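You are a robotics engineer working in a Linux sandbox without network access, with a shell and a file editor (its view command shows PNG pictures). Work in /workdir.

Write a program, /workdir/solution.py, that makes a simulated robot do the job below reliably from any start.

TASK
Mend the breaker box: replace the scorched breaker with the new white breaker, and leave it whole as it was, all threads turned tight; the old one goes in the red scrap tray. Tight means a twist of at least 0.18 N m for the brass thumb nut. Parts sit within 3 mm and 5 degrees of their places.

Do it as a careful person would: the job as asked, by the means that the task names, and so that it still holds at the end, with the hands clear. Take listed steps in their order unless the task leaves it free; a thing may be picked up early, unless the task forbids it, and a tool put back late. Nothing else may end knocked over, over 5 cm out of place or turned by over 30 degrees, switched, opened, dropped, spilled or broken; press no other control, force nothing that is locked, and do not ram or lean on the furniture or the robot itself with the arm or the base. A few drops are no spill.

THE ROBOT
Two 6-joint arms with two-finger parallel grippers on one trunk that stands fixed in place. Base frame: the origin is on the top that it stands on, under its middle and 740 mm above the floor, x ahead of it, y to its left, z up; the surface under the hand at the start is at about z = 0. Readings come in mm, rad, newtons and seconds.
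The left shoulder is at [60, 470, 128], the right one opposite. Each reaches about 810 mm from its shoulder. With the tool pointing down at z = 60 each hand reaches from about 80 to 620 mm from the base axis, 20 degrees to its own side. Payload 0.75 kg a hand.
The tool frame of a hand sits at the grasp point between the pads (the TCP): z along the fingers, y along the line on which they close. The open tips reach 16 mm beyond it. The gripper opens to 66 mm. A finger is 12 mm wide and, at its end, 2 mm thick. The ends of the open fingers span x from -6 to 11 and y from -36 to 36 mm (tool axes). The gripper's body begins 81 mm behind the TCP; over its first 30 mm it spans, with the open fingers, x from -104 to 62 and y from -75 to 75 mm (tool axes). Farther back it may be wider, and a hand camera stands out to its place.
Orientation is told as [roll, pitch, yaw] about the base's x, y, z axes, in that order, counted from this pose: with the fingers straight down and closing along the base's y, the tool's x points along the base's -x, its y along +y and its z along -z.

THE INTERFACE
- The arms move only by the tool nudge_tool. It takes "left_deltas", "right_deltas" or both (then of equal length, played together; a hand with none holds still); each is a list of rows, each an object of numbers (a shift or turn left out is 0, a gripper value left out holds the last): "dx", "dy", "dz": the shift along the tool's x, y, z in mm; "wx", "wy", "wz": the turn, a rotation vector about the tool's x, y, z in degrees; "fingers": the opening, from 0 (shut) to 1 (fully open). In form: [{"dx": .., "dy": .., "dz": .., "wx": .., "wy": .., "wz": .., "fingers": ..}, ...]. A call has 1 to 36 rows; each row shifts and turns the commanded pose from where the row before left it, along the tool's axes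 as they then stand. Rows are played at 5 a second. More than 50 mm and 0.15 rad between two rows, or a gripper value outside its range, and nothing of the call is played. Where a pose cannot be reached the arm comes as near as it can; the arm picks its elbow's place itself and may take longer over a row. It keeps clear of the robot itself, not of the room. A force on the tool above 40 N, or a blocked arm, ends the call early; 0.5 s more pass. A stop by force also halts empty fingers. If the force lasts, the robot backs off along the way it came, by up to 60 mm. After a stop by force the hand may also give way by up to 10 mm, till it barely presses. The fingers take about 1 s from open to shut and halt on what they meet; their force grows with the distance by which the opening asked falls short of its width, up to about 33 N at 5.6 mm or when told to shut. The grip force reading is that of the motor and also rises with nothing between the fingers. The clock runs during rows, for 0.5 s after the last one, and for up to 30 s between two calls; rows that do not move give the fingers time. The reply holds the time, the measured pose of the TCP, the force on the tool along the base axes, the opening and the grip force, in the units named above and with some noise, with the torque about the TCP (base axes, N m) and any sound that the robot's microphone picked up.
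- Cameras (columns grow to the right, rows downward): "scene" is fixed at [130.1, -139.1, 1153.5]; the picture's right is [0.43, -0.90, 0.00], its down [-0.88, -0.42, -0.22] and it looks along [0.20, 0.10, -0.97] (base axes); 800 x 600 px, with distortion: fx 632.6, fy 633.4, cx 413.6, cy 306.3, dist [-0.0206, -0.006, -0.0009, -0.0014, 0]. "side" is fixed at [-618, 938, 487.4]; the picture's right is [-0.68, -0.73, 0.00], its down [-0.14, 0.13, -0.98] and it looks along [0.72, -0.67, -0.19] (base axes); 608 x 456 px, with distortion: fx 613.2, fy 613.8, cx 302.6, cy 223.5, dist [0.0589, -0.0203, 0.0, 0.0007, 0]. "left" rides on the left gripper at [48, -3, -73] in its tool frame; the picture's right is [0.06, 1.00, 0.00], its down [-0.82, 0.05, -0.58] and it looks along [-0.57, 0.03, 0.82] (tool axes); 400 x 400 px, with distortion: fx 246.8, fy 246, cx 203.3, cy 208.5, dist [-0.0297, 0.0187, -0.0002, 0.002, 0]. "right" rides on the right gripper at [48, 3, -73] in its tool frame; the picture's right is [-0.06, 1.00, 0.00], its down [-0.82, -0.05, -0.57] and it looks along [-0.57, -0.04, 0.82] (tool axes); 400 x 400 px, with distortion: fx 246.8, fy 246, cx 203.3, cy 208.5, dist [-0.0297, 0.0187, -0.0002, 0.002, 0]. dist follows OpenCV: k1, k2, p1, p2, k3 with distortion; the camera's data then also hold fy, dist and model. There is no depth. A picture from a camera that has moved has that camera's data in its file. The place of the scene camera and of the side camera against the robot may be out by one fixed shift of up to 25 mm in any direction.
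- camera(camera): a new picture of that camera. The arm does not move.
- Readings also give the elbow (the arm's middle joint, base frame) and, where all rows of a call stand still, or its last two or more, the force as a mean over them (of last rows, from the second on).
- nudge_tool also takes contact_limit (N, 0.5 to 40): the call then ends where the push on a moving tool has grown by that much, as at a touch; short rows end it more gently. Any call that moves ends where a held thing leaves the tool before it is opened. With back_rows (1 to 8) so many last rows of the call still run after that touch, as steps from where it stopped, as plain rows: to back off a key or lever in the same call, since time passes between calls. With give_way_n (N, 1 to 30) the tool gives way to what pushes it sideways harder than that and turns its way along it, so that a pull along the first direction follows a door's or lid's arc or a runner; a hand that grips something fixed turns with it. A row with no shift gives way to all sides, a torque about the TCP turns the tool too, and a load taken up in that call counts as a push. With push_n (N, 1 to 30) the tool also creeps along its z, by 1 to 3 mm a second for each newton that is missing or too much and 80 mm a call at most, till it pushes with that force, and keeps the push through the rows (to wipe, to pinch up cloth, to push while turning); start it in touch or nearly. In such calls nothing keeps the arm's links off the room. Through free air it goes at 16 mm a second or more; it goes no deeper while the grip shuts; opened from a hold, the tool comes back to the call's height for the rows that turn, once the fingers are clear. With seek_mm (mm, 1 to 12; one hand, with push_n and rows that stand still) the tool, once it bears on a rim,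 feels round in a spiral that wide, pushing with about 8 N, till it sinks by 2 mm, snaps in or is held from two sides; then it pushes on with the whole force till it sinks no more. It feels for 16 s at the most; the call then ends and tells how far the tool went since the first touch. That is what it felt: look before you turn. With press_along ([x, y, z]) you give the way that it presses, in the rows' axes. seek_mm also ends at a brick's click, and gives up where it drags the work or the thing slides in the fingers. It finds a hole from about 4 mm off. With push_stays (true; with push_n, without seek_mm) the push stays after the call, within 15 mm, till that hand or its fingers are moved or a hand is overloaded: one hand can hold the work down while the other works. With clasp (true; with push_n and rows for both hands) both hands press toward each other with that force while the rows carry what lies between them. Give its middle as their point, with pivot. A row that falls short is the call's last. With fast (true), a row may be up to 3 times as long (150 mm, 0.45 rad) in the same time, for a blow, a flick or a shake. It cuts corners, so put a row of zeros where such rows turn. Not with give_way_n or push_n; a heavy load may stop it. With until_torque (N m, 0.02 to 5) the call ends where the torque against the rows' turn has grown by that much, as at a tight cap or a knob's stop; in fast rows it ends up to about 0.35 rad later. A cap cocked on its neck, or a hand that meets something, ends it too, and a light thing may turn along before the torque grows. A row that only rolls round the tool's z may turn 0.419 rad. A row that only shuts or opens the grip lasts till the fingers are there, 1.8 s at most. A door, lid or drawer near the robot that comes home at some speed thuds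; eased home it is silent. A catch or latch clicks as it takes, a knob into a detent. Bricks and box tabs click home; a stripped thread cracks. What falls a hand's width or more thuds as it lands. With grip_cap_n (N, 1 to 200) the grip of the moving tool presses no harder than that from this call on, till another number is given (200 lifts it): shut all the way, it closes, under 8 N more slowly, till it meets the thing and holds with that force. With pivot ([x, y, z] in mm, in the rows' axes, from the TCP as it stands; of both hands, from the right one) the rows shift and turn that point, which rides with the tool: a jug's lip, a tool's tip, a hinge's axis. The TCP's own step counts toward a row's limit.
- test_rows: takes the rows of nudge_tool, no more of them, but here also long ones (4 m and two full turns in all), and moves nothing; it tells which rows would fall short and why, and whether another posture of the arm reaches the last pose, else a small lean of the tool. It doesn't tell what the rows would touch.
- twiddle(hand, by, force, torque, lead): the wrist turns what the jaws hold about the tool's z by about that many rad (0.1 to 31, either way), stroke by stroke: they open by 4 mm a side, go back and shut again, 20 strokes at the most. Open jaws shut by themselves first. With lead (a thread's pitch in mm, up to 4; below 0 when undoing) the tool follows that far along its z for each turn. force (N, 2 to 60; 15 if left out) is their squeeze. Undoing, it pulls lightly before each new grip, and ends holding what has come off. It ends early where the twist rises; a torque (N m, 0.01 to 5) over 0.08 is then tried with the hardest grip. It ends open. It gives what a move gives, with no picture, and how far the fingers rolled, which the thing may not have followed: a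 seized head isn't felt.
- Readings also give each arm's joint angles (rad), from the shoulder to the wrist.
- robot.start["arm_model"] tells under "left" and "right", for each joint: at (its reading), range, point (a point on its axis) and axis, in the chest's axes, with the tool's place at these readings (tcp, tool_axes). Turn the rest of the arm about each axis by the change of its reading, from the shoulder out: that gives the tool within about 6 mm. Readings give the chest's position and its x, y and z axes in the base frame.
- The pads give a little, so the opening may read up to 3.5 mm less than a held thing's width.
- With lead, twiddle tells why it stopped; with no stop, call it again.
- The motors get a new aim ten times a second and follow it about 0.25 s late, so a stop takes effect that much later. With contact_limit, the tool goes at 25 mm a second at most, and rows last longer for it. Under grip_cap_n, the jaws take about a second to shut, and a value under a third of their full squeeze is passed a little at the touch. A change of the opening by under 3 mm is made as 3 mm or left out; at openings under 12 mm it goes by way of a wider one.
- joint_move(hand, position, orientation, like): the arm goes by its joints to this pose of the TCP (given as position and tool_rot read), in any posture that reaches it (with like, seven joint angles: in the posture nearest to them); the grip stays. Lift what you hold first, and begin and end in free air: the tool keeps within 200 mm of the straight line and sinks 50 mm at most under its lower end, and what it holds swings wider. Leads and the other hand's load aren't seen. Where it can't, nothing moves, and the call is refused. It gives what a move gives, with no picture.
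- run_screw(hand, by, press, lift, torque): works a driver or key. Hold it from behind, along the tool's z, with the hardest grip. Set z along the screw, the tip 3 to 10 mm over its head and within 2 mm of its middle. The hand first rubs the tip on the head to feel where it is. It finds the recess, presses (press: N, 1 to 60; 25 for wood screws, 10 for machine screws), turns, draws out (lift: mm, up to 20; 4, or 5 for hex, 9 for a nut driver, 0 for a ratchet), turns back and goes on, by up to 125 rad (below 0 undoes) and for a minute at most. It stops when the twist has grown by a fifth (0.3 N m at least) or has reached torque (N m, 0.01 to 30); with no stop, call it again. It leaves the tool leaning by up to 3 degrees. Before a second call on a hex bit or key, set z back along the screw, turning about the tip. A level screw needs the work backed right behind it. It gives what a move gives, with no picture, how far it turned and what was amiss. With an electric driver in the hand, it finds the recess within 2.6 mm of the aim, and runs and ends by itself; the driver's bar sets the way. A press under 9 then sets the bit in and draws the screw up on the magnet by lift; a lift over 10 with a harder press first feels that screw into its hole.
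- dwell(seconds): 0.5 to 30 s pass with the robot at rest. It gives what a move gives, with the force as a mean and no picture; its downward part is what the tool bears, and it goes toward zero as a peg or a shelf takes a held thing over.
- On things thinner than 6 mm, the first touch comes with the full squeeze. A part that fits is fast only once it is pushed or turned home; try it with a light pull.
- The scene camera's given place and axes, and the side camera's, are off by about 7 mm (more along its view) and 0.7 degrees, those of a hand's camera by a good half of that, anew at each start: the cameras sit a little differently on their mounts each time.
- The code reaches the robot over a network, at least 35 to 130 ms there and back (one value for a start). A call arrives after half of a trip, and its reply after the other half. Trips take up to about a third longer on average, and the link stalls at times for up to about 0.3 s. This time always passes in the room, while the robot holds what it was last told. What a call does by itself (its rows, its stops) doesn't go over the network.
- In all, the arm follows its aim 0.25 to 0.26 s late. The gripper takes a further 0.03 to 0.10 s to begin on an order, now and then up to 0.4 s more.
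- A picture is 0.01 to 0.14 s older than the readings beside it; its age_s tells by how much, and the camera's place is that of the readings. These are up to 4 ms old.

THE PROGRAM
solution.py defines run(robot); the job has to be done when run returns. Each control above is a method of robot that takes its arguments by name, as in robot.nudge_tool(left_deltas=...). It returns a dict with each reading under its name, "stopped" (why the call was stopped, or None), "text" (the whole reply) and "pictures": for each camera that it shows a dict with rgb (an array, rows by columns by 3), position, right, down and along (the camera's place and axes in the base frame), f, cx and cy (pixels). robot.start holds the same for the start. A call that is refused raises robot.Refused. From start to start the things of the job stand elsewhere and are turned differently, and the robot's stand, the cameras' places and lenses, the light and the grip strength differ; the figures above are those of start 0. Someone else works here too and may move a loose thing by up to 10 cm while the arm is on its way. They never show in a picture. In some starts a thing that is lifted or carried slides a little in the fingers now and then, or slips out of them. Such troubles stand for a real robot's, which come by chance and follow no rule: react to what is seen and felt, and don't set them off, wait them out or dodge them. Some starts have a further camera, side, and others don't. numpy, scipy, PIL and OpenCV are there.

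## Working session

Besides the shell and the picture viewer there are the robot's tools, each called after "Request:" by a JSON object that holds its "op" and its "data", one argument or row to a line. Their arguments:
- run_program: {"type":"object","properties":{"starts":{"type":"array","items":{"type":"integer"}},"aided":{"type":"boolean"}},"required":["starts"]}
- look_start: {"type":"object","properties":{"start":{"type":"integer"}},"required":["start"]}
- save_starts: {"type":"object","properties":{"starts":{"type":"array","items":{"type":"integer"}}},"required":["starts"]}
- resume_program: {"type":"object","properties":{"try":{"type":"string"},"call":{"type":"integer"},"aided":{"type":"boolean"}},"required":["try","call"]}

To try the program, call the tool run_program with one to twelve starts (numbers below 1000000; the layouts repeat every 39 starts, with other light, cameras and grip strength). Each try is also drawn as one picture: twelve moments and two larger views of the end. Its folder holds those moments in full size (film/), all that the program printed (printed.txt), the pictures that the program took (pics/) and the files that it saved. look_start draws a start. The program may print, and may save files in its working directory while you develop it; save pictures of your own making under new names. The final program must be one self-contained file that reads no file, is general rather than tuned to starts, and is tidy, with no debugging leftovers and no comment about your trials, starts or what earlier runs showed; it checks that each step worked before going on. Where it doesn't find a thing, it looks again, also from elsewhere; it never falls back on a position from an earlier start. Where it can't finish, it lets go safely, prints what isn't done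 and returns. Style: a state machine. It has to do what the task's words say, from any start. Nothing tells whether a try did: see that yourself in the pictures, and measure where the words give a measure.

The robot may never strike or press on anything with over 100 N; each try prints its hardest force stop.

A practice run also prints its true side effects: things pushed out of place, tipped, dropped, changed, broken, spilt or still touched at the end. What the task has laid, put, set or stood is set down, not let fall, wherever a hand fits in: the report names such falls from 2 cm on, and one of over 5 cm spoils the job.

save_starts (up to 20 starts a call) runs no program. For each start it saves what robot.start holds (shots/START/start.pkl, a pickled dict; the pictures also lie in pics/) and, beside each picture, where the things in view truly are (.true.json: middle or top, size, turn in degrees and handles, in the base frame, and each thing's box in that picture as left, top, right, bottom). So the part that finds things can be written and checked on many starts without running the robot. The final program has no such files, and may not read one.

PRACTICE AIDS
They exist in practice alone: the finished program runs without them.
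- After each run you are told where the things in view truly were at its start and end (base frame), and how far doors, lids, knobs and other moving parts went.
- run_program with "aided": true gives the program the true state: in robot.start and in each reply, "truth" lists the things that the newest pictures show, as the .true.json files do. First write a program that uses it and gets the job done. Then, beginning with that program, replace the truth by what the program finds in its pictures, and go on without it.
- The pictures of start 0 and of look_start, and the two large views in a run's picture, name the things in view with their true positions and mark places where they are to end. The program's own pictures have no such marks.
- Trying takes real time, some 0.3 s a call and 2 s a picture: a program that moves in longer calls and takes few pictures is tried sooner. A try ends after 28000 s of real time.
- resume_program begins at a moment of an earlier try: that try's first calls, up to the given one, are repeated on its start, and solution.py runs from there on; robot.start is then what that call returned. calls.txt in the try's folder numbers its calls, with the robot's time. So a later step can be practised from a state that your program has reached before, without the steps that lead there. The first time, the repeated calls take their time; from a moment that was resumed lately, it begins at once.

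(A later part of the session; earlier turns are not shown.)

```bash
cd /workdir; cat dev/parts.py
```

```text
# --------------------------------------------------------------------------
# The things, in mm.  Box frame: origin on the table under the middle of the
# case, x toward the busbar, y along the row of breakers.
# --------------------------------------------------------------------------
GREY, WHITE, CREAM, SLATE = (195, 195, 195), (215, 215, 215), (215, 210, 175), (130, 130, 135)
RED, GREEN, BLUE, BLACK = (200, 55, 55), (55, 125, 60), (45, 80, 160), (50, 50, 50)
BROWN, WOOD, REDWOOD, BEAM = (95, 70, 45), (95, 55, 30), (135, 75, 50), (205, 170, 120)
BRASS, BORE, STEEL, ORANGE, SCRAP_RED = (190, 143, 50), (85, 65, 25), (165, 165, 165), (190, 90, 34), (150, 47, 42)
BOARD_TOP, BOARD_FRONT, TRAY_FLOOR = 12.0, -125.0, 4.0
THREAD_LENGTH = 6.0                                    # of a nut, at 1 mm a turn
PADS, TIPS = np.array([[3, 0, 10.5], [3.5, 0, 16]])    # the middle of the pads and of the fingertips in the tool frame


def breaker(body, mark):
    blocks = [(-40, 40, -17.5, 17.5, 0, 43.8, body), (-22.3, 22.3, -17.5, 17.5, 43.8, 66.2, body),
              (-11.8, -4.1, -15, 15, 66.2, 72.6, mark)]
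    stripe = [] if mark == BLACK else [(16.1, 19.9, -16.2, 16.2, 66.2, 66.3, mark)]
    holes_and_screws = [(x, y, 2.6, 43.8, 43.9, paint) for x, paint in ((31.2, BLACK), (-31.2, WHITE)) for y in (-9, 9)]
    return Solid(blocks + stripe, holes_and_screws)


COVER = Solid([(-72, -24, -102, 102, 27, 30, GREY), (50.4, 72, -102, 102, 27, 30, GREY),            # plate
               (-24, 50.4, 55.5, 102, 27, 30, GREY), (-24, 50.4, -102, -55.5, 27, 30, GREY),
               (-72, -70.5, -102, 102, 0, 27, GREY), (70.5, 72, -102, 102, 0, 27, GREY),            # skirt
               (-70.5, 70.5, 100.5, 102, 0, 27, GREY), (-70.5, 70.5, -102, -100.5, 0, 27, GREY),
               (24.4, 50.4, -59.2, 59.2, 43.2, 45.2, GREY), (48.4, 50.4, -59.2, 59.2, 30, 43.2, GREY),    # hood
               (24.4, 48.4, 57.2, 59.2, 30, 43.2, GREY), (24.4, 48.4, -59.2, -57.2, 30, 43.2, GREY),
               (-54.3, -45.4, -24.2, 24.2, 30, 48, GREY)],                                          # rounded handle
              sharp=lambda x, y, z: abs(x + 50) > 5 or abs(y) > 25 or z > 47.9 and abs(y) > 24)
NUT = Solid(drums=[(0, 0, 12.5, 6, 16, BRASS), (0, 0, 6, 0, 6, BRASS), (0, 0, 2.9, -0.05, 16.05, BORE)])
BUSBAR = Solid([(-5.8, 6.8, -53, 53, 7.9, 12.9, ORANGE), (-1, 6.2, -19.7, 19.7, 12.9, 27.3, ORANGE)],
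               [(0, y, 1.2, 0, 7.9, ORANGE) for y in (-45, -27, -9, 9, 27, 45)],
               sharp=lambda x, y, z: z > 8 or abs(x) > 2 or abs(y) > 50, creases=False)
CASE = Solid([(61.5, 69.8, -99.7, 99.7, 12, 41.6, REDWOOD), (-69.8, -61.5, -99.7, 99.7, 12, 41.6, REDWOOD),
              (-61.5, 61.5, 91.2, 99.7, 12, 41.6, REDWOOD), (-61.5, 61.5, -99.7, -91.2, 12, 41.6, REDWOOD),
              (-61.5, 61.5, -91.2, 91.2, 12, 19, WOOD),
              (-61, 61, 71.1, 91, 19, 68.6, BEAM), (-61, 61, -91, -71.1, 19, 68.6, BEAM)],
             [(0, y, 2.1, 68.6, 90, STEEL) for y in (-81, 81)])
TRAY = Solid([(-60, 60, -60, 60, 0, TRAY_FLOOR, SCRAP_RED)]
             + [(x, x + 2, -60, 60, 0, 33, SCRAP_RED) for x in (-60, 58)]
             + [(-60, 60, y, y + 2, 0, 33, SCRAP_RED) for y in (-60, 58)]
             + [(x, x + 5, -65, 65, 33, 34.5, SCRAP_RED) for x in (-65, 60)]
             + [(-65, 65, y, y + 5, 33, 34.5, SCRAP_RED) for y in (-65, 60)],
             sharp=lambda x, y, z: z > 34 and max(abs(x), abs(y)) > 64 and min(abs(x), abs(y)) < 52)
BOARD = Solid([(BOARD_FRONT, 205, -400, 400, 0, BOARD_TOP, TEAL)])
CLEATS = Solid([(-81, 81, -26, 26, 12, 22, BEAM), (-26, 26, -111, 111, 12, 22, BEAM)])
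BEYOND_BOARD = Solid([(192 + 30 * k, 420, -600, 600, 0, 38 + 42 * k, BLACK) for k in range(5)]
                     + [(-125, 420, 408, 600, 0, 90, BLACK)])
STRANGER = Solid(drums=[(0, 0, 30, 0, 60, BLACK)])
ROBOT_FEET = Solid(drums=[(0, 0, 52, 0, 60, BLACK), (0, 0, 30, 0, 900, BLACK)]
                   + [(20, y, 110, 0, 200, BLACK) for y in (-470, 470)])

Grip = collections.namedtuple("Grip", "pose width lean fitting")     # pose: the tool's, in the frame of the part


def grips_at(point, yaws, width, most_lean, fitting=True):
    """Ways to take a part with the pads at a point; the fitting ones serve to put it into the box."""
    leans = np.arange(-most_lean, most_lean + 1, 4)
    return [Grip(hand_pose(*point, yaw) @ turned(y=lean) @ pose(-PADS), width, lean, fitting and abs(lean) <= 12)
            for yaw in yaws for lean in leans]


class Thing:
    """Something to be found.  Its lyings are the ways it can rest, the proper one first."""

    def __init__(self, name, solid, colours, lyings=((0, 0),), period=360):
        self.name, self.solid, self.colours, self.period = name, solid, colours, period
        self.is_nut = solid is NUT
        self.corners = np.vstack(solid.hulls)
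        low, high = self.corners.min(0), self.corners.max(0)
        self.middle, self.size = (low + high) / 2, high - low
        self.shell = lattice(*(np.linspace(a, b, int((b - a) / 9) + 2) for a, b in zip(low, high)))
        self.lyings = [self.rested(turned(*each)) for each in lyings]
        self.place = None                              # its pose while it lies about
        self.seat = None                               # its pose in the box frame while it is in the box
        self.last_seen = None                          # its pose when it was lost
        self.done = False

    @property
    def lost(self):
        return self.place is None and self.seat is None

    def lose(self, T):
        self.last_seen, self.place, self.seat, self.done = T, None, None, False

    def rested(self, T):
        """T, shifted to rest on the origin."""
        return pose(-np.r_[apply(T, self.middle)[:2], apply(T, self.corners)[:, 2].min()]) @ T


class Part(Thing):
    """A part of the box.

    home: its place in the box frame; yaw, lean: those of the hand which takes it from there; entry: the height over
    its home at which it meets the other parts; parking: where it had best wait; catch: if it snaps in, the point on its
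    top at which to press it.
    """

    def __init__(self, name, solid, colours, lyings, grips, home, yaw, entry, parking, lean=0, catch=None):
        super().__init__(name, solid, colours, lyings)
        self.grips, self.yaw, self.lean = grips, yaw, lean
        self.entry, self.parking, self.catch = entry, np.r_[parking, 0], catch
        self.margins = (10, 20, 32) if self.is_nut else (10,)     # of bare ground round its parking place
        self.home = self.seat = pose(home)
        self.astray = False                            # it has toppled, or it lies in the way
        self.loosened = False
        self.misses = 0                                # tries at putting it in since it was taken up

    @property
    def height(self):
        """How far over its home it sits."""
        return self.seat[2, 3] - self.home[2, 3]

    def seat_at(self, T):
        """How it sits if it is seen at this pose in the box frame; None if that is not at its home."""
        off = inv(self.home) @ T
        yaw, height = 0.0 if self.is_nut else yaw_of(off), off[2, 3]
        most_turn, most_height = (10, 11) if self.is_nut else (5, 3)
        if math.hypot(*off[:2, 3]) > 2.5 or max(tilt_of(off), abs(yaw)) > most_turn or abs(height) > most_height:
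            return None
        return self.home @ flat(*off[:3, 3], yaw) if self.solid is COVER else raised(self.home, height)

    def alike(self, T):
        """The poses that look the same as T; of a round part, the first has its x level."""
        level = math.degrees(math.atan2(-T[2, 0], T[2, 1]))
        return [T @ turned(z=level + spin) for spin in range(0, 360, 30)] if self.is_nut else [T]

    def best_lying(self, grasp, most_lean=52):
        """The most upright way in which a hand that holds the part so can set it down."""
        held = [hand_pose(0, 0, 0, 0) @ turned(y=lean) @ grasp for lean in range(-most_lean, most_lean + 1, 2)]
        for lying in self.lyings:
            up = lying[2, :3]
            ups = [unit(T[2, :3] * (1, 1, 0)) if self.is_nut and abs(up[2]) < 0.5 else up for T in held]
            misses = [np.cross(T[:3, :3] @ each, (0, 0, 1)) if T[2, :3] @ each > 0.97 else None for T, each in zip(held, ups)]
            for size, index in sorted((np.linalg.norm(miss), k) for k, miss in enumerate(misses) if miss is not None):
                T = self.rested(pose(axes=turn(misses[index] * min(1, 0.07 / (size + 1e-9)))) @ held[index])
                if apply(T @ inv(grasp), HAND_BODY)[:, 2].min() > 0:
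                    return T
        return self.rested(held[len(held) // 2])


def make_nut(side, sign):
    grips = grips_at((0, 0, 10), (-90 * sign,), 24.5, 12)
    grips += [grip for z in (7.5, 11.5) for grip in grips_at((0, 0, z), (-90 * sign,), 24.5, 180, False)]
    return Part(side + " thumb nut", NUT, (BRASS, WHITE), ((0, 0), (0, 44), (0, 90), (0, 180)), grips,
                home=(0, 81 * sign, 73), yaw=-90 * sign, entry=17, parking=(0, 150 * sign))


def make_breaker(name, body, mark, y=0):
    grips = grips_at((0, 0, 54.5), (90, -90), 44.5, 60)
    grips += [grip for x in (-22, 22) for grip in grips_at((x, 0, 25), (0, 180), 35.0, 180, False)]
    return Part(name, breaker(body, mark), (body,), ((0, 0), (90, 0), (-90, 0), (0, 90), (0, -90)), grips,
                home=(0, y, 20), yaw=90, entry=72.6, parking=(0, -200), catch=(8, 0, 66.2))


def make_cover():
    return Part("cover", COVER, (GREY,), ((0, 0),), grips_at((-49.85, 0, 40), (90, -90), 9.0, 12),
                home=(0, 0, 43), yaw=90, entry=23, parking=(-213, -145))


def make_busbar():
    grips = grips_at((3, 0, 23), (0,), 39.0, 64) + grips_at((3, 0, 23), (180,), 39.0, 64, False)
    grips += grips_at((3, 0, 26.5), (0, 180), 39.0, 64, False)
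    return Part("busbar", BUSBAR, (ORANGE,), ((0, 0), (0, 90), (0, -110)), grips,
                home=(31.2, 0, 56), yaw=0, entry=8, parking=(BOARD_FRONT, 40), lean=-4, catch=(2.6, 0, 27.3))


class Relief:
    """The heights of things over the table, spread sideways by a margin."""
    CELL, CORNER, SHAPE = 2.0, np.array([-200.0, -720.0]), (480, 720)

    def __init__(self, placed, margin=0.0):
        self.heights = np.zeros(self.SHAPE, np.float32)
        for hull in sorted(Group(placed).hulls, key=lambda hull: hull[:, 2].max()):
            cv2.fillConvexPoly(self.heights, cv2.convexHull(self.cells(hull)[:, ::-1].copy()), float(hull[:, 2].max()))
        width = 2 * round(margin / self.CELL) + 1
        self.heights = cv2.dilate(self.heights, cv2.getStructuringElement(cv2.MORPH_ELLIPSE, (width, width)))

    def cells(self, points):
        return np.round((points[:, :2] - self.CORNER) / self.CELL).astype(np.int32)

    def at(self, points):
        return self.heights[tuple(np.clip(self.cells(points), 0, np.subtract(self.SHAPE, 1)).T)]

    def is_level(self, points, margin):
        """Whether the ground under these points and round them is bare and of one height."""
        heights = self.at((points[:, None] + lattice(*[(-margin, 0, margin)] * 2, (0,))).reshape(-1, 3))
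        return heights.min() == heights.max() <= BOARD_TOP

    def room(self, points):
        """How far these points could go down."""
        return (points[:, 2] - self.at(points)).min()


class Bench:
    """What is known of the things on the table."""
    LYING_DOUBT = spread((10, 10, 4), (5, 5, 8))
    NUT_DOUBT = spread((10, 10, 4), (1.3, 1.3, 8))

    def __init__(self):
        self.nuts = [make_nut("left", 1), make_nut("right", -1)]
        self.cover, self.busbar = make_cover(), make_busbar()
        self.old, self.new = make_breaker("scorched breaker", BROWN, BLACK), make_breaker("new breaker", WHITE, BLUE)
        self.neighbours = [make_breaker("main switch", SLATE, RED, 36), make_breaker("lighting breaker", CREAM, GREEN, -36)]
        self.parts = [*self.nuts, self.cover, self.busbar, self.old, self.new, *self.neighbours]
        self.new.seat = None
        for part in self.neighbours:
            part.done = True
        self.tray = Thing("scrap tray", TRAY, (SCRAP_RED,), period=90)
        self.case = Thing("breaker box", self.assembly(), (GREY,))
        self.case.lyings = [raised(pose(), -BOARD_TOP)]
        self.strangers = []                            # (solid, pose) of unknown things that were felt in the way

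    @property
    def box(self):
        return self.case.place

    def pose_of(self, thing):
        return thing.place if thing.seat is None else self.box @ thing.seat

    def due(self):
        """The part that the job asks for next, or None."""
        if self.old.seat is not None:
            return next(part for part in self.parts if part.seat is not None)
        order = (self.old, *self.neighbours, self.new, self.busbar, self.cover, *self.nuts[::-1])
        return next((part for part in order if not part.done), None)

    def open_catches(self):
        """How many catches are yet to be shut, once the scorched breaker is out."""
        return sum(not part.done for part in (self.busbar, self.new, *self.neighbours))

    def note(self, thing, T):
        """Take down where a thing is: in the tray, lying about, or at its home, where a catch needs a press at most."""
        if thing is self.tray:
            thing.place = flat(*T[:2, 3], Relief([(BOARD, self.box)]).at(T[None, :3, 3])[0], yaw_of(T))
        else:
            thing.seat = thing.seat_at(inv(self.box) @ T)
            thing.place = T if thing.seat is None else None
            thing.done = thing.seat is not None and thing.catch is not None and self.old.seat is None
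            resting = apply(T, thing.corners)[:, 2].min()
            thing.astray = thing.seat is None and (tilt_of(T) > 25 or resting > BOARD_TOP + 14)
        if self.old.place is not None and self.tray.place is not None:
            inside = apply(inv(self.tray.place) @ self.old.place, self.old.corners)
            self.old.done = np.abs(inside[:, :2]).max() < 66 and inside[:, 2].min() < TRAY_FLOOR + 10
            self.old.astray &= not self.old.done

    def assembly(self, without=None):
        return Group([(CASE, pose())] + [(p.solid, p.seat) for p in self.parts if p.seat is not None and p is not without])

    def loose(self, without=None):
        return [(t.solid, t.place) for t in (self.tray, *self.parts) if t.place is not None and t is not without]

    def scene(self, without=None):
        """All that is known to be in sight, as (solid, pose)."""
        if self.box is None:
            return [(BOARD, pose((320, 0, 0)))]
        return [(BOARD, self.box), (self.assembly(without), self.box)] + self.loose(without)

    def relief(self, margin=0.0, without=None):
        fixed = [] if self.box is None else [(CLEATS, self.box), (BEYOND_BOARD, self.box), (ROBOT_FEET, pose())]
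        return Relief(self.scene(without) + fixed + self.strangers, margin)

    def free_spots(self, wish):
        """Points on the table or the board, each with turns to try, the nearest to a wish first."""
        points = lattice(range(60, 501, 10), range(-400, 401, 10), (0,))
        points[:, 2] = self.relief().at(points)
        points, turns = points[points[:, 2] <= BOARD_TOP], np.arange(-180, 180, 30)
        cost = np.linalg.norm(points - wish, axis=1)[:, None] + np.abs(turns)
        return ((points[k // len(turns)], turns[k % len(turns)]) for k in cost.argsort(None))

    def patches(self, view, thing, others):
        """Pixels at which a patch of the thing's colour and size shows that is no known thing, the likeliest first."""
        known, found = Group(others), []
        level = BOARD_TOP + thing.size[2] / 2
        scale = view.focal[0] / (view.eye[2] - level) * 0.85
        blur = max(1.5, 0.22 * thing.size.max() * scale)
        for rank, colour in enumerate(thing.colours):
            alike = [hull for hull, paint in zip(known.hulls, known.colours) if tinted(chroma(paint), colour, 0.05)]
            mask = view.shows(colour) & (view.free > 0) & ~view.shadow(alike, 2 + round(3 * scale))
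            mask = cv2.morphologyEx(mask.astype(np.float32), cv2.MORPH_OPEN, np.ones((2 + round(2 * scale),) * 2))
            density = cv2.GaussianBlur(mask, (0, 0), blur) - 0.7 * cv2.GaussianBlur(mask, (0, 0), 2.5 * blur)
            peaks = (density == cv2.dilate(density, np.ones((int(2 * blur) + 3,) * 2))) & (density > 0.04)
            for row, column in np.argwhere(peaks):
                ray = view.rays((column, row))[0]
                x, y, _ = view.eye + ray * (level - view.eye[2]) / min(ray[2], -1e-3)
                if -0.4 * thing.size.max() < x < 535 and abs(y) < 500 and math.hypot(x, y) > 80:
                    found.append((rank - density[row, column], (column, row)))
        return [pixel for _, pixel in sorted(found)]

    @staticmethod
    def support(view, pixel, height, relief):
        """The point that bears a thing whose middle, so high above it, is seen at this pixel."""
        ray = view.rays(pixel)[0]
        points = view.eye + ray * ((np.arange(100, -1, -1.0) + height - view.eye[2]) / ray[2])[:, None] - (0, 0, height)
        return points[np.argmax(points[:, 2] <= relief.at(points) + 0.01)]

    def detect_fallen(self, view, thing, others, relief):
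        """The best fit of a part that has sunk straight down from where it was lost, onto what is below."""
        last, middle = thing.last_seen, apply(thing.last_seen, thing.middle)
        guesses = [swung(last, middle, np.radians(each)) for each in lattice(*[range(-30, 31, 15)] * 2, (-12, 0, 12))]
        guesses = [raised(T, -relief.room(apply(T, thing.solid.points))) for T in guesses]
        pivot = pose(apply(guesses[len(guesses) // 2], thing.middle))
        return align(view, thing.solid, guesses, self.LYING_DOUBT, 30, others, pivot, slack=8, keep=4)

    def detect_at(self, view, thing, pixel, relief):
        """The best fit of a thing whose middle shows near a pixel, lying in any of its ways."""
        fits, others, doubt = [], self.scene(thing), self.NUT_DOUBT if thing.is_nut else self.LYING_DOUBT
        for lying in thing.lyings:
            point = self.support(view, pixel, apply(lying, thing.middle)[2], relief)
            round_one = thing.is_nut and abs(lying[2, 2]) > 0.9
            guesses = [flat(*point, yaw) @ lying for yaw in range(0, 1 if round_one else thing.period, 12)]
            fits.append(align(view, thing.solid, guesses, doubt, 10 + 0.42 * thing.size.max(), others, flat(*point), 6, 3))
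        return max(fits, key=merit)

    def detect(self, view, thing):
        """The best fit of a thing anywhere in a view."""
        others, relief, best = self.scene(thing), self.relief(without=thing), Fit(None, 0.0, 0)
        if thing in self.parts and thing.last_seen is not None:
            home = self.box @ thing.home
            at_home = track(view, thing.solid, home, spread((1, 1, 4), 1.5), 4, others, drops=(0, -6))
            if at_home.share > 0.65 and at_home.count > 40 and apart(home, thing.last_seen)[0] < 150:
                return at_home
            best = self.detect_fallen(view, thing, others, relief)
        for pixel in self.patches(view, thing, others)[:3]:
            if merit(best) < 0.6 or thing.is_nut:
                best = max(best, self.detect_at(view, thing, pixel, relief), key=merit)
        return best
```

```bash
cd /workdir; sed -n 1,350p dev/job.py
```

```text
# --------------------------------------------------------------------------
# The job.
# --------------------------------------------------------------------------
FULL_GRIP = 200.0
NUT_OPENING = 34.0
STROKE = 324.0                                         # degrees that the wrist turns a nut at a time
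SEATED, TIGHT = 0.17, 0.33                             # N m at the wrist, its friction included
HAND_DOUBT = spread(3, 1.5)
SLIDE_DOUBT = spread((0.05, 0.05, 3), 0.05)             # of a load, about the pads
GRASP_DOUBT = spread((0.5, 0.3, 3), (1, 0.7, 0.5))
KNOCKED_DOUBT = spread((0.5, 0.3, 3), (1, 4, 0.5))
LEANING_DOUBT = spread((1, 0.3, 3), (0.5, 8, 0.5))
BUSBAR_LEANS = (-14, 14, -28, 28)
STUCK = 11.5                                           # N at the hand; this much begins to lift the whole box
STUD_TIPS = 18.0                                       # a cover that sticks higher stands on the studs
EDGE_GAP = 12.0                                        # the busbar is set on its pins and slid to lean on the board
MOST_MISSES, MOST_TROUBLES, MOST_STEPS = 4, 24, 400


class Job:
    """The state machine.  Each state is a method that does one step, checks it and returns the next state."""

    def __init__(self, robot):
        self.robot, self.bench = robot, Bench()
        self.hands = {side: Hand(robot, side) for side in ("left", "right")}
        self.hand, self.part = self.hands["right"], None       # the hand at work, and what it works on
        self.prepared = False
        self.scene_fix = pose()                                # corrects the given place of the scene camera
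        self.false_pops = 0                                    # those heard with no part loose, less those not heard
        self.box_missed = 0                                    # close looks in a row that did not show the box
        self.steps, self.troubles = 0, 0

    @property
    def slack_catches(self):
        """How many more catches were heard to open than should be open."""
        return sum(hand.pops - hand.snaps for hand in self.hands.values()) - self.false_pops - self.bench.open_catches()

    def step(self, state):
        self.steps += 1
        try:
            return self.give_up() if self.steps == MOST_STEPS else state()
        except (Trouble, self.robot.Refused) as trouble:
            print("Trouble: %s." % trouble)
            self.troubles += 1
            if state == self.give_up or self.steps >= MOST_STEPS:
                return self.report
            return self.recover if self.troubles < MOST_TROUBLES else self.give_up

    # ---- states ----

    def choose(self):
        bench, hand = self.bench, self.hand
        if not self.prepared:
            return self.prepare
        if bench.box is None:
            return self.find_box
        if self.box_missed > 1:
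            return self.check_box
        if hand.load is not None:
            self.part = hand.load
            if self.part is bench.old and not bench.tray.lost:
                return self.scrap
            tries = MOST_MISSES if abs(math.degrees(hand.slip()[4])) < 10 else 1
            fits = hand.grip.fitting and hand is self.own_hand(self.part) and self.part.misses < tries
            return self.insert if fits and self.part is bench.due() is not bench.old else self.park
        self.part = next((thing for thing in (*bench.parts, bench.tray) if thing.lost), None)
        if self.part is not None:
            return self.search
        self.part = next((part for part in bench.parts if part.astray), None)
        if self.part is not None:
            return self.take
        if self.slack_catches > 0 and bench.old.done:
            return self.fasten
        self.part = bench.due()
        if self.part is None:
            return self.finish
        if self.part.is_nut and self.part.seat is not None:
            if bench.old.seat is None:
                return self.screw_down
            if not self.part.loosened:
                return self.unscrew
        return self.take

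    def prepare(self):
        """Learn where each camera sits on its hand."""
        for hand in self.hands.values():
            self.use(hand)
            side = np.sign(hand.arm.shoulder[1])
            for x, y, z in ((310, 440, 290), (330, 250, 220), (180, 220, 220)):
                hand.travel(hand_pose(x, side * y, z, 0))
                if hand.find_camera():
                    break
            else:
                raise Trouble("the %s camera does not show its fingers" % hand.side)
        self.prepared = True
        return self.choose

    def find_box(self):
        """The hand's camera tells where the box is, the scene camera how it is turned."""
        bench, overview = self.bench, self.overview()
        seen = self.find(bench.case)
        rough = flat(*seen[:2, 3], 0, yaw_of(seen))
        guesses = [rough @ turned(z=yaw) for yaw in (-6, -3, 0, 3, 6)]
        above = align(overview, bench.case.solid, guesses, spread((25, 25, 15), (0.7, 0.7, 4)), 60, [(BOARD, rough)])
        level = flat(0, 0, 0, yaw_of(above.pose if merit(above) > 0.45 else rough))
        tcp = self.hand.pose[:3, 3]
        middle = tcp + apply(level, seen[:3, :3].T @ (seen[:3, 3] - tcp))
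        bench.case.place = pose((*middle[:2], 0)) @ level
        self.hand.correct(bench.box @ inv(seen) @ self.hand.pose)
        if merit(above) > 0.45:
            self.scene_fix = bench.box @ inv(above.pose)
        return self.choose

    def check_box(self):
        """The hand's camera has lost the box: see from above whether it has been moved."""
        bench, overview = self.bench, self.overview()
        guesses = [bench.box @ turned(z=yaw) for yaw in range(-30, 31, 5)]
        found = align(overview, bench.assembly(), guesses, spread((25, 25, 1), (0.3, 0.3, 4)), 120, [(BOARD, bench.box)])
        if merit(found) > 0.45 and max(apart(found.pose, bench.box)) > 5:
            bench.case.place = flat(*found.pose[:2, 3], 0, yaw_of(found.pose))
        self.hand.correct(self.hand.reading)
        self.box_missed = 0
        return self.choose

    def search(self):
        self.bench.note(self.part, self.find(self.part))
        return self.choose

    def unscrew(self):
        nut = self.part
        self.go_to_nut(nut)
        for _ in range(max(1, math.ceil((THREAD_LENGTH + 0.25 - nut.height) * 360 / STROKE))):
            self.stroke(nut, -STROKE, FULL_GRIP if nut.height < 0.8 else 22)
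        self.leave_nut(nut)
        if nut.height < THREAD_LENGTH - 1.2:
            raise Trouble("the %s has not come up" % nut.name)
        nut.loosened = True
        return self.choose

    def take(self):
        bench, part = self.bench, self.part
        hand, grip, opening = self.plan_grip(part)
        planned = bench.pose_of(part)
        self.use(hand)
        hand.travel(backed(planned @ grip.pose, 60))
        hand.open(opening)
        for distance, height in ((60, 12), (26, 4), (0, 1.5)):
            goal = hand.reach(backed(bench.pose_of(part) @ grip.pose, distance))[0]
            hand.move(goal, step=6 + distance / 3)
            view = self.look(wide=distance == 60)
            if part.seat is None:
                self.spot(part, view, needed=distance > 0)
                if max(apart(planned, part.place)) > 20:
                    hand.move(backed(hand.pose, 60 - distance))
                    return self.choose
            if distance < 60:
                hand.settle(hand.reach(backed(bench.pose_of(part) @ grip.pose, distance))[0], 0.8, height)
        hand.grip, hand.grasp = grip, inv(hand.pose) @ bench.pose_of(part)
        hand.share, hand.jolted, hand.knocked = 0.0, True, False
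        hand.shut(FULL_GRIP)
        if not hand.holds():
            raise Trouble("the grip on the %s is not right" % part.name)
        return self.lift

    def lift(self):
        hand, part = self.hand, self.part
        start, seat, place = hand.pose, part.seat, part.place
        hand.load, part.seat, part.place, part.astray, part.misses = part, None, None, False, 0
        if not self.pull(20):
            hand.load, part.seat, part.place, part.loosened = None, seat, place, False
            raise Trouble("the %s does not come up" % part.name)
        if seat is not None:
            hand.move(raised(start, max(part.entry + 10, 40) - (seat[2, 3] - part.home[2, 3])), step=8)
        self.look()
        return self.choose

    def park(self):
        bench, hand, part = self.bench, self.hand, self.part
        spot = self.plan_spot(part)
        hand.travel(spot @ inv(hand.grasp))
        self.look(wide=True)
        try:
            hand.move(hand.reach(raised(spot, 24) @ inv(hand.grasp))[0], step=10, contact_limit=20)
        except Trouble:
            if hand.holds():
                bench.strangers.append((STRANGER, pose(spot[:3, 3])))
            raise
        self.look()
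        self.touch_down(spot)
        leaning = part is bench.busbar and tilt_of(spot) < 25
        if leaning:
            hand.push(2, bench.box[:3, 0], rows=14)
        self.let_go(part, relax=not leaning)
        if tilt_of(spot) < 25:
            self.confirm(part)
        else:
            part.lose(part.place)                              # it may roll or topple
        return self.choose

    def scrap(self):
        bench, hand, part = self.bench, self.hand, self.part
        hand.travel(self.plan_spot(part) @ inv(hand.grasp) @ pose((35, 0, 0)))
        self.spot(bench.tray, self.look(wide=True))
        bench.note(bench.tray, bench.tray.place)
        spot = self.plan_spot(part)
        hand.move(hand.reach(raised(spot, 45) @ inv(hand.grasp))[0], step=15)
        self.look()
        self.touch_down(spot)
        self.let_go(part)
        self.check_tray()
        return self.choose

    def insert(self):
        hand, part = self.hand, self.part
        part.misses += 1
        self.false_pops += min(self.slack_catches, 0)
        hand.travel(self.over_home(part.entry + 18))
        self.look(wide=True)
        hand.move(self.over_home(part.entry + 20), step=10)
        for height, across in ((18, 1.2), (10, 0.8), (5, 0.5), (5, 0.5)):
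            self.look(needed=True)
            hand.settle(self.over_home(part.entry + height), across, 2.0, across, hand.grasp[:3, 3])
        if self.sink():
            return self.press_home
        if part is not self.bench.cover or self.load_height() < STUD_TIPS:
            hand.push(6, seek_mm=2)
            if self.sink():
                return self.press_home
        hand.move(raised(hand.pose, part.entry + 12 - self.load_height()), step=6, free=False)
        raise Trouble("the %s does not go into its place" % part.name)

    def press_home(self):
        bench, hand, part = self.bench, self.hand, self.part
        caught = part.catch is not None and self.press(-1)
        if part.catch is None:
            hand.push(2 if part.is_nut else 4, rows=12)
        if not caught and not part.is_nut:
            self.look()
            if self.load_height() > (6 if part.catch is None else 2.5):
                raise Trouble("the %s does not go home" % part.name)
        self.let_go(part)
        if part.is_nut:
            part.place, part.seat = None, raised(part.home, THREAD_LENGTH)
            return self.choose
        hand.move(hand.reach(backed(hand.pose, 25), hand.angles)[0], step=10)
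        hand.open(FULL_OPENING)
        if part.catch is None:
            self.confirm(part)
        else:
            part.place, part.seat = None, part.home
            self.measure(part)
            if part.height > 2.5:
                part.lose(bench.pose_of(part))
        if part.seat is None or part.catch is None and part.height > 1.0:
            raise Trouble("the %s is not home" % part.name)
        part.seat, part.done = raised(part.seat, -part.height), True
        return self.choose

    def fasten(self):
        """A catch has opened that should be shut: see that the breakers are in line, and press each part that has one."""
        bench, covered = self.bench, self.bench.cover.seat is not None
        for part in (*bench.neighbours, bench.new, bench.busbar):
            if not part.done or covered and part is bench.busbar:
                continue
            self.use(self.own_hand(part))
            hand, goal = self.hand, bench.pose_of(part) @ hand_pose(*part.catch, 90) @ pose(-TIPS)
            hand.travel(backed(goal, 50))
            hand.open(FULL_OPENING)
            view = self.look(wide=True, needed=True)
            if not covered and part is not bench.busbar:
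                part.place, part.seat = bench.pose_of(part), None
                self.spot(part, view)
                bench.note(part, part.place)
                if part.seat is None:
                    return self.choose
            hand.open(0)
            hand.move(backed(goal, 12), step=8)
            self.look()
            hand.settle(backed(goal, 8), 1.0, 2.5, 1.5, TIPS)
            hand.push(2, rows=10)
            self.press(self.slack_catches - 1)
            hand.move(backed(goal, 30), step=6)
            part.seat = part.home
            if self.slack_catches <= 0:
                return self.choose
        self.false_pops += self.slack_catches
        return self.choose

    def screw_down(self):
        """Whole strokes while the nut is well above the cover, then steps that feel for it."""
        nut = self.part
        self.go_to_nut(nut)
        reckoned = nut.height
        for _ in range(12):
            if nut.height > (2.1 if reckoned > 2.1 else 3.2):
                self.stroke(nut, STROKE, 22)
                reckoned -= STROKE / 360
            else:
                self.grip_nut(nut, -STROKE / 2, 22)
                if self.turn_until(SEATED, [3, 3, 6] + [10] * 31, 1):
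                    return self.tighten
            self.release_nut(nut)
        raise Trouble("the %s does not go down" % nut.name)

    def tighten(self):
        hand, nut = self.hand, self.part
        self.release_nut(nut)
        self.grip_nut(nut, -20, FULL_GRIP, pose((-2.5, 0, 2)))
        tight = self.turn_until(TIGHT, [3] * 15, 2)
        hand.call(hand.relax_rows())
        self.leave_nut(nut)
        if not tight or nut.height > 1.5:
            raise Trouble("the %s is not tight" % nut.name)
        nut.done = True
        return self.choose

    def recover(self):
        """Let go of what is fast, note what was lost, and draw back."""
        hand = self.hand
        hand.call(hand.relax_rows() + [STILL] * 3)
        hand.jolted = hand.knocked = True
        if hand.load is not None and (not hand.holds() or apart(hand.pose, self.over_home(0))[0] < 2.5):
            hand.load.lose(hand.pose @ hand.grasp)
            hand.load = None
        if hand.load is None:
            hand.open(hand.width + 10)
        if hand.pose[2, 3] < CRUISE + 20:
            way_out = backed(hand.pose, 30) if hand.load is None else raised(hand.pose, 30)
            hand.move(hand.reach(way_out, hand.angles)[0], step=6, free=False)
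        return self.choose

    def give_up(self):
        """Set down what is held, at a parking place or else right below, and draw back."""
        hand = self.hand
        if hand.load is not None and hand.holds():
            self.part = hand.load
            try:
                self.park()
            except Trouble:
                for _ in range(3 * (hand.load is not None)):
                    hand.push(3, rows=30)
        hand.open(hand.width + 10)
        self.rest()
        return self.report

    def finish(self):
        """See that the scorched breaker still lies in the tray, and clear the hands."""
        self.check_tray()
        self.rest()
        return self.report if self.bench.old.done else self.choose
```

```bash
cd /workdir; sed -n 350,700p dev/job.py
```

```text
        return self.report if self.bench.old.done else self.choose

    def report(self):
        left = [part.name for part in self.bench.parts if not part.done]
        print("Not done: the %s." % ", the ".join(left) if left else "The breaker box is mended.")
        return None

    # ---- looking ----

    def look(self, wide=False, needed=False):
        """A picture from the hand at work.  It corrects the lie of the load and, if it shows the box, the hand's pose."""
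        bench, hand = self.bench, self.hand
        view = hand.look()
        if hand.load is not None:
            if not hand.holds():
                raise Trouble("the %s has slipped out" % hand.load.name)
            self.follow_load(view)
        if bench.box is not None:
            others = [(BOARD, bench.box), *bench.loose(), *hand.carried]
            found = track(view, bench.assembly(), bench.box, spread(10, 4) if wide else HAND_DOUBT, 45 if wide else 12,
                          others, hand.pose, [(0, 0, yaw) for yaw in (-4, 0, 4)], enough=0.66)
            if found.share > 0.5 and found.count > (60 if needed else 140):
                hand.correct(bench.box @ inv(found.pose) @ hand.pose)
                view.camera, self.box_missed = hand.pose @ hand.mount, 0
            elif needed:
                self.box_missed += 1
                raise Trouble("the box is not seen clearly")
        return view

    def follow_load(self, view):
        """Correct how the load lies in the hand.  It may slide down at any time, but it takes a jolt to turn it."""
        hand, part, others = self.hand, self.hand.load, self.bench.scene()
        pads, drops, least = hand.pose @ pose(PADS), (0, 5, 10, 15), 30 - 10 * part.is_nut
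        found = track(view, part.solid, hand.pose @ hand.grasp, SLIDE_DOUBT, 2, others, pads, drops=drops, enough=0.9 * hand.share)
        if hand.jolted or found.share < 0.9 * hand.share:
            T = hand.pose @ hand.squared_grasp()
            if part is self.bench.busbar:
                free = track_lean(view, part.solid, T, LEANING_DOUBT, 6, others, pads, BUSBAR_LEANS if hand.jolted else (), drops)
            else:
                doubt, leans = (KNOCKED_DOUBT, range(-16, 17, 8)) if hand.knocked else (GRASP_DOUBT, (0,))
                free = track(view, part.solid, T, doubt, 4, others, pads, [(0, lean, 0) for lean in leans], drops, 0.6)
            if free.count > least and free.share > found.share + (0 if hand.jolted else 0.15):
                found = free
        if found.share > 0.45 and found.count > least:
            hand.grasp, hand.share = inv(hand.pose) @ found.pose, max(found.share, hand.share)
            hand.jolted = hand.knocked = False

    def overview(self):
        """A picture from the scene camera, with the hands out of the way."""
        self.rest()
        view = View(self.robot.camera(camera="scene")["pictures"]["scene"])
        view.camera = self.scene_fix @ view.camera
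        return view

    def likely_places(self, thing):
        """Where a thing was last seen, where the scene camera shows its colour, and then all over the table."""
        bench = self.bench
        if thing.last_seen is not None:
            yield apply(thing.last_seen, thing.middle)
        view, relief = self.overview(), bench.relief(without=thing)
        for pixel in bench.patches(view, thing, bench.scene(thing))[:4]:
            yield bench.support(view, pixel, thing.size[2] / 2, relief)
        yield from lattice((200, 400), (-330, -110, 110, 330), (0,))

    def find(self, thing):
        """The pose of a thing whose place is not known; two views have to agree on it."""
        for point in self.likely_places(thing):
            self.use(self.nearest_hand(point))
            for nearer in (0, 1, 1):
                height = 125 + thing.size.max() / 2 + 30 * (1 - nearer)
                self.hand.travel(self.viewpoint(point, height, 85 if nearer and thing.is_nut else 15))
                self.hand.open(FULL_OPENING)
                found = self.bench.detect(self.look(wide=True), thing)
                if merit(found) < 0.4 + 0.07 * nearer:
                    break
                aimed_at, point = point, apply(found.pose, thing.middle)
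                if nearer and np.linalg.norm(point - aimed_at) < 30:
                    return found.pose
        raise Trouble("the %s was not found" % thing.name)

    def viewpoint(self, point, height, ahead=15):
        """A pose from which the hand at work sees a point of the table, at least so far ahead of its fingers."""
        heading = math.degrees(math.atan2(*(point - self.hand.arm.shoulder)[1::-1]))
        poses = [flat(*point[:2], 0, heading + yaw) @ hand_pose(-back, 0, height, 0)
                 for back in (ahead, 85, 140) for yaw in sorted(range(-150, 151, 30), key=abs)]
        poses = [T for T in poses if math.hypot(*T[:2, 3]) > 200]
        return next((T for lean in (0, 20) for T in poses if self.hand.reaches(T, lean)), self.hand.pose)

    def spot(self, thing, view, needed=True):
        """Correct the place of a loose thing; it counts as lost if it is needed and not there."""
        others, reach = self.bench.scene(thing) + self.hand.carried, 25 if needed else 5
        if thing is self.bench.busbar:
            found = track_lean(view, thing.solid, thing.place, spread(3, (2, 8, 3)), reach, others,
                               thing.place @ pose(thing.middle), BUSBAR_LEANS if thing.last_seen is not None else ())
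        else:
            yaws = (-8, 0, 8) if thing.last_seen is None else (-8, 0, 8, 180)
            tilt = 1 if (thing.is_nut or thing is self.bench.tray) and tilt_of(thing.place) < 25 else 4
            found = track(view, thing.solid, thing.place, spread((6, 6, 3), (tilt, tilt, 6)), reach, others,
                          pose(apply(thing.place, thing.middle)), [(0, 0, yaw) for yaw in yaws])
        if found.share > 0.45 and found.count > 22:
            thing.place = found.pose
        elif needed:
            thing.lose(thing.place)
            raise Trouble("the %s is not where it was" % thing.name)

    def confirm(self, part):
        """See that a part stays as it was left."""
        self.spot(part, self.look())
        self.bench.note(part, part.place)

    def check_tray(self):
        bench = self.bench
        self.use(self.nearest_hand(bench.tray.place[:3, 3]))
        self.hand.travel(self.viewpoint(bench.tray.place[:3, 3], 190))
        self.hand.open(FULL_OPENING)
        view, bench.old.done = self.look(wide=True), False
        for thing in (bench.tray, bench.old):
            self.spot(thing, view)
            bench.note(thing, thing.place)

    def measure(self, part):
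        """Correct how high a part sits over its home."""
        bench, view = self.bench, self.look(needed=True)
        found = track(view, part.solid, bench.pose_of(part), spread((0.5, 0.5, 3), 0.3), 5, bench.scene(part), enough=0.6)
        if found.share < 0.4:
            part.lose(bench.pose_of(part))
            raise Trouble("the %s is not in its place" % part.name)
        part.seat = raised(part.home, (inv(bench.box @ part.home) @ found.pose)[2, 3])

    # ---- planning ----

    def nearest_hand(self, point):
        return min(self.hands.values(), key=lambda hand: hand.distance(point))

    def own_hand(self, part):
        return self.nearest_hand((self.bench.box @ part.home)[:3, 3])

    def plan_grip(self, part):
        """The hand, the grip and the opening with which to take a part as it lies."""
        bench, own, options = self.bench, self.own_hand(part), []
        if part.seat is not None:
            grip = next(g for g in part.grips if g.lean == part.lean and abs(wrap(hand_yaw(g.pose) - part.yaw)) < 1)
            return own, grip, NUT_OPENING if part.is_nut else grip.width + 14
        bare, close, wide = (bench.relief(margin, part) for margin in (0, 2, 8))
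        sunk = np.clip(bare.at(apply(part.place, [part.middle]))[0] - apply(part.place, part.corners)[:, 2].min(), 0, 12)
        for place, grip, hand in itertools.product(part.alike(raised(part.place, sunk)), part.grips, self.hands.values()):
            goal = place @ grip.pose
            if hand_tilt(goal) > 50 or abs(goal[2, 1]) > 0.4:
                continue
            cost = 0.3 * hand_tilt(goal) + 40 * abs(goal[2, 1]) + 30 * (hand is not own)
            cost += abs(grip.lean) if grip.fitting else 40 + tilt_of(part.best_lying(inv(grip.pose), 46))
            cost += 0.03 * abs(wrap(hand_yaw(goal) - math.degrees(math.atan2(*(goal[:3, 3] - hand.arm.shoulder)[1::-1]))))
            for spare, relief, room, penalty in ((14, wide, 1, 0), (14, close, 1, 6), (7, close, 1, 14), (7, bare, -2, 40)):
                points = hand_points(grip.width + spare)
                if min(relief.room(apply(backed(goal, back), points)) for back in (0, 15, 30, 45)) > room:
                    options.append((cost + penalty, len(options), place, hand, grip, grip.width + spare))
                    break
        for _, _, place, hand, grip, opening in sorted(options):
            if hand.reaches(place @ grip.pose, most=6) and hand.reaches(backed(place @ grip.pose, 60), most=16):
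                part.place = raised(place, -sunk)
                return hand, grip, opening
        part.lose(part.place)
        raise Trouble("the %s cannot be gripped as it lies" % part.name)

    def plan_spot(self, part):
        """The pose in which to set the load down: as upright as the grip allows, and clear of other things."""
        bench, hand = self.bench, self.hand
        lying, bare = part.best_lying(hand.grasp), bench.relief()
        to_tray = part is bench.old and not bench.tray.lost
        near = bench.relief(2 if part is bench.busbar else 8)
        yaw = yaw_of(hand.pose @ hand.grasp @ inv(lying))
        if to_tray:
            turns = (yaw - yaw_of(bench.tray.place) + change for change in sorted(range(-180, 180, 30), key=abs))
            spots = (bench.tray.place @ flat(0, 0, TRAY_FLOOR, each) @ lying for each in turns)
        elif part is bench.busbar and tilt_of(lying) < 25:
            places = sorted(range(-350, 351, 10), key=lambda y: abs(y - part.parking[1]))
            spots = (bench.box @ pose((BOARD_FRONT - EDGE_GAP, y, 0)) @ turned(y=tilt) for tilt in (6, 3, 1) for y in places)
            spots = (spot for spot in spots if bare.is_level(apply(spot, part.shell - (14, 0, 0)), 10))
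        else:
            spots = (flat(*point, yaw + change) @ lying for point, change in bench.free_spots(apply(bench.box, part.parking)))
            spots = (spot for spot in spots if all(bare.is_level(apply(spot, part.shell), margin) for margin in part.margins))
        points = hand_points(hand.grip.width + 14)
        for spot in spots:
            goal = spot @ inv(hand.grasp)
            if ((to_tray or 270 < self.own_hand(part).distance(goal[:3, 3]) < 545)
                    and near.room(apply(goal, points)) > 0 and hand.reaches(goal) and hand.reaches(raised(goal, 60), 10)):
                return spot
        bench.strangers, part.misses = [], 0
        raise Trouble("there is no room for the %s" % part.name)

    # ---- handling ----

    def use(self, hand):
        if hand is not self.hand:
            self.rest()
            self.hand = hand

    def rest(self):
        goal = hand_pose(310, math.copysign(440, self.hand.arm.shoulder[1]), 290, 0)
        if apart(self.hand.pose, goal)[0] > 40:
            self.hand.travel(goal, rest=1)

    def touch_down(self, spot):
        hand = self.hand
        hand.settle(raised(spot, 20) @ inv(hand.grasp), 1.5, 3.5, 1.5, hand.grasp[:3, 3])
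        hand.move(raised(spot, 8) @ inv(hand.grasp), step=4, free=False)
        for _ in range(4):
            height = hand.pose[2, 3]
            hand.push(2, rows=10)
            if hand.pose[2, 3] > height - 13:
                return
        raise Trouble("the %s does not come to rest" % hand.load.name)

    def pull(self, height):
        """Lift the load, more briskly if a catch holds it; tells whether it came, and goes back if not."""
        hand, start = self.hand, self.hand.pose
        for step in (3,) if hand.load.catch is None else (3, 12, 24):
            hand.move(hand.reach(raised(start, height), hand.angles)[0], step=step, free=False)
            rise = hand.pose[2, 3] - start[2, 3]
            if not hand.holds() or rise > (height - 6 if -hand.force[2] > STUCK else 5):
                return True
            hand.move(start, step=3, free=False)
        hand.call(hand.relax_rows())
        return False

    def press(self, slack):
        """Push harder and harder till no more than so many catches are slack, and ease off; tells whether that came."""
        for force in (10, 16, 23, 30):
            if self.slack_catches > slack:
                self.hand.push(force)
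        self.hand.push(1)
        return self.slack_catches <= slack

    def let_go(self, part, relax=True):
        """Open and draw back."""
        hand = self.hand
        if not hand.holds():
            raise Trouble("the %s has slipped out" % part.name)
        part.place, part.last_seen = hand.pose @ hand.grasp, None
        if relax:
            hand.call(hand.relax_rows())
        hand.open(NUT_OPENING if part.is_nut else hand.grip.width + 14)
        hand.move(hand.reach(backed(hand.pose, 30), hand.angles)[0], step=6, rest=1)

    def over_home(self, height):
        """The pose of the hand that holds its load so high over its home."""
        return raised(self.bench.box @ self.hand.load.home, height) @ inv(self.hand.grasp)

    def load_height(self):
        return (inv(self.bench.box @ self.hand.load.home) @ self.hand.pose @ self.hand.grasp)[2, 3]

    def sink(self):
        """Lower the load toward its home in short steps, keeping it in line; tells whether it got down."""
        hand, stalls, lead, looked = self.hand, 0, np.zeros(3), self.load_height()
        floor = 10 if hand.load.is_nut else 4
        while stalls < 4 and not (stalls and hand.force[2] > 8) and self.load_height() > floor + 1:
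            if self.load_height() < looked - 28:
                self.look()
                looked = self.load_height()
            height = self.load_height()
            off = hand.miss(self.over_home(height), hand.grasp[:3, 3])[:3]
            lead = np.clip(0.85 * lead + 0.7 * (off - np.clip(off, -0.9, 0.9)), -4, 4)
            hand.adjust(pose(lead) @ self.over_home(max(height - 4, floor - 1) - 2 * stalls), spread((0.5, 0.5, 1.2), 0.5),
                        hand.grasp[:3, 3], free=False)
            stalls = stalls + 1 if self.load_height() > height - 0.8 else 0
        return self.load_height() < floor + 2.5

    def over_nut(self, nut, height, yaw=None):
        """The pose of the hand on the axis of a nut; its roll stays as it is unless a yaw is given."""
        yaw = hand_yaw(inv(self.bench.box) @ self.hand.pose) if yaw is None else yaw
        return self.bench.pose_of(nut) @ hand_pose(0, 0, height, yaw)

    def go_to_nut(self, nut):
        self.use(self.own_hand(nut))
        hand = self.hand
        hand.travel(self.over_nut(nut, 80, nut.yaw), rest=1)
        hand.open(NUT_OPENING)
        self.look(wide=True, needed=True)
        hand.move(self.over_nut(nut, 46, nut.yaw), step=15)
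        self.measure(nut)
        hand.settle(self.over_nut(nut, 42), 0.8, 4)
        hand.move(self.over_nut(nut, 23), step=5)
        hand.settle(self.over_nut(nut, 22.5) @ pose((0.7, 0, 0)), 1.0, 1.5, 1.2)

    def release_nut(self, nut):
        """Open, roll to where the camera faces the breakers, and measure the nut."""
        hand = self.hand
        hand.open(NUT_OPENING)
        self.roll_round(nut, wrap(hand.wrist + hand_yaw(inv(self.bench.box) @ hand.pose) - nut.yaw))
        self.measure(nut)

    def leave_nut(self, nut):
        hand = self.hand
        hand.open(NUT_OPENING)
        hand.move(backed(hand.pose, 24), step=6)
        hand.move(self.over_nut(nut, 46, nut.yaw), rest=1)
        self.measure(nut)

    def roll_round(self, nut, wrist):
        """Roll the open hand round a nut, between it and the breakers, to an angle of the wrist."""
        hand = self.hand
        if apart(hand.pose, self.over_nut(nut, 21.5))[0] > 7:
            raise Trouble("the hand has come off the %s" % nut.name)
        rows = hand.relax_rows() + [hand.fingers_row(NUT_OPENING)] + hand.roll_rows(wrist - hand.wrist)
        if hand.call(rows, until_torque=0.3):
            raise Trouble("the fingers do not pass round the %s" % nut.name)

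    def grip_nut(self, nut, wrist, force, offset=pose()):
        hand = self.hand
        self.roll_round(nut, wrist)
        hand.settle(self.over_nut(nut, 21.5) @ offset, 1.0, 1.5, 1.2)
        hand.shut(force)
        if abs(hand.width - 24.5) > 3:
            raise Trouble("the grip on the %s is not right" % nut.name)

    def stroke(self, nut, degrees, force):
        """Grip a nut and turn it clockwise."""
        self.grip_nut(nut, -degrees / 2, force)
        if self.hand.call(self.hand.roll_rows(degrees)):
            raise Trouble("the %s does not turn freely" % nut.name)
        nut.seat = raised(nut.home, np.clip(nut.height - degrees / 360, 0, THREAD_LENGTH))

    def turn_until(self, twist, steps, readings):
        """Turn the held nut by these steps, till the mean of the last readings reaches a twist; tells whether it did."""
        hand, felt = self.hand, [0.0] * readings
        for step in steps:
            hand.call(hand.roll_rows(step) + [STILL] * 2)
            felt.append(hand.twist)
            if np.mean(felt[-readings:]) > twist:
                return True
        return False


def run(robot):
    job = Job(robot)
    state = job.choose
    while state is not None:
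        state = job.step(state)
```

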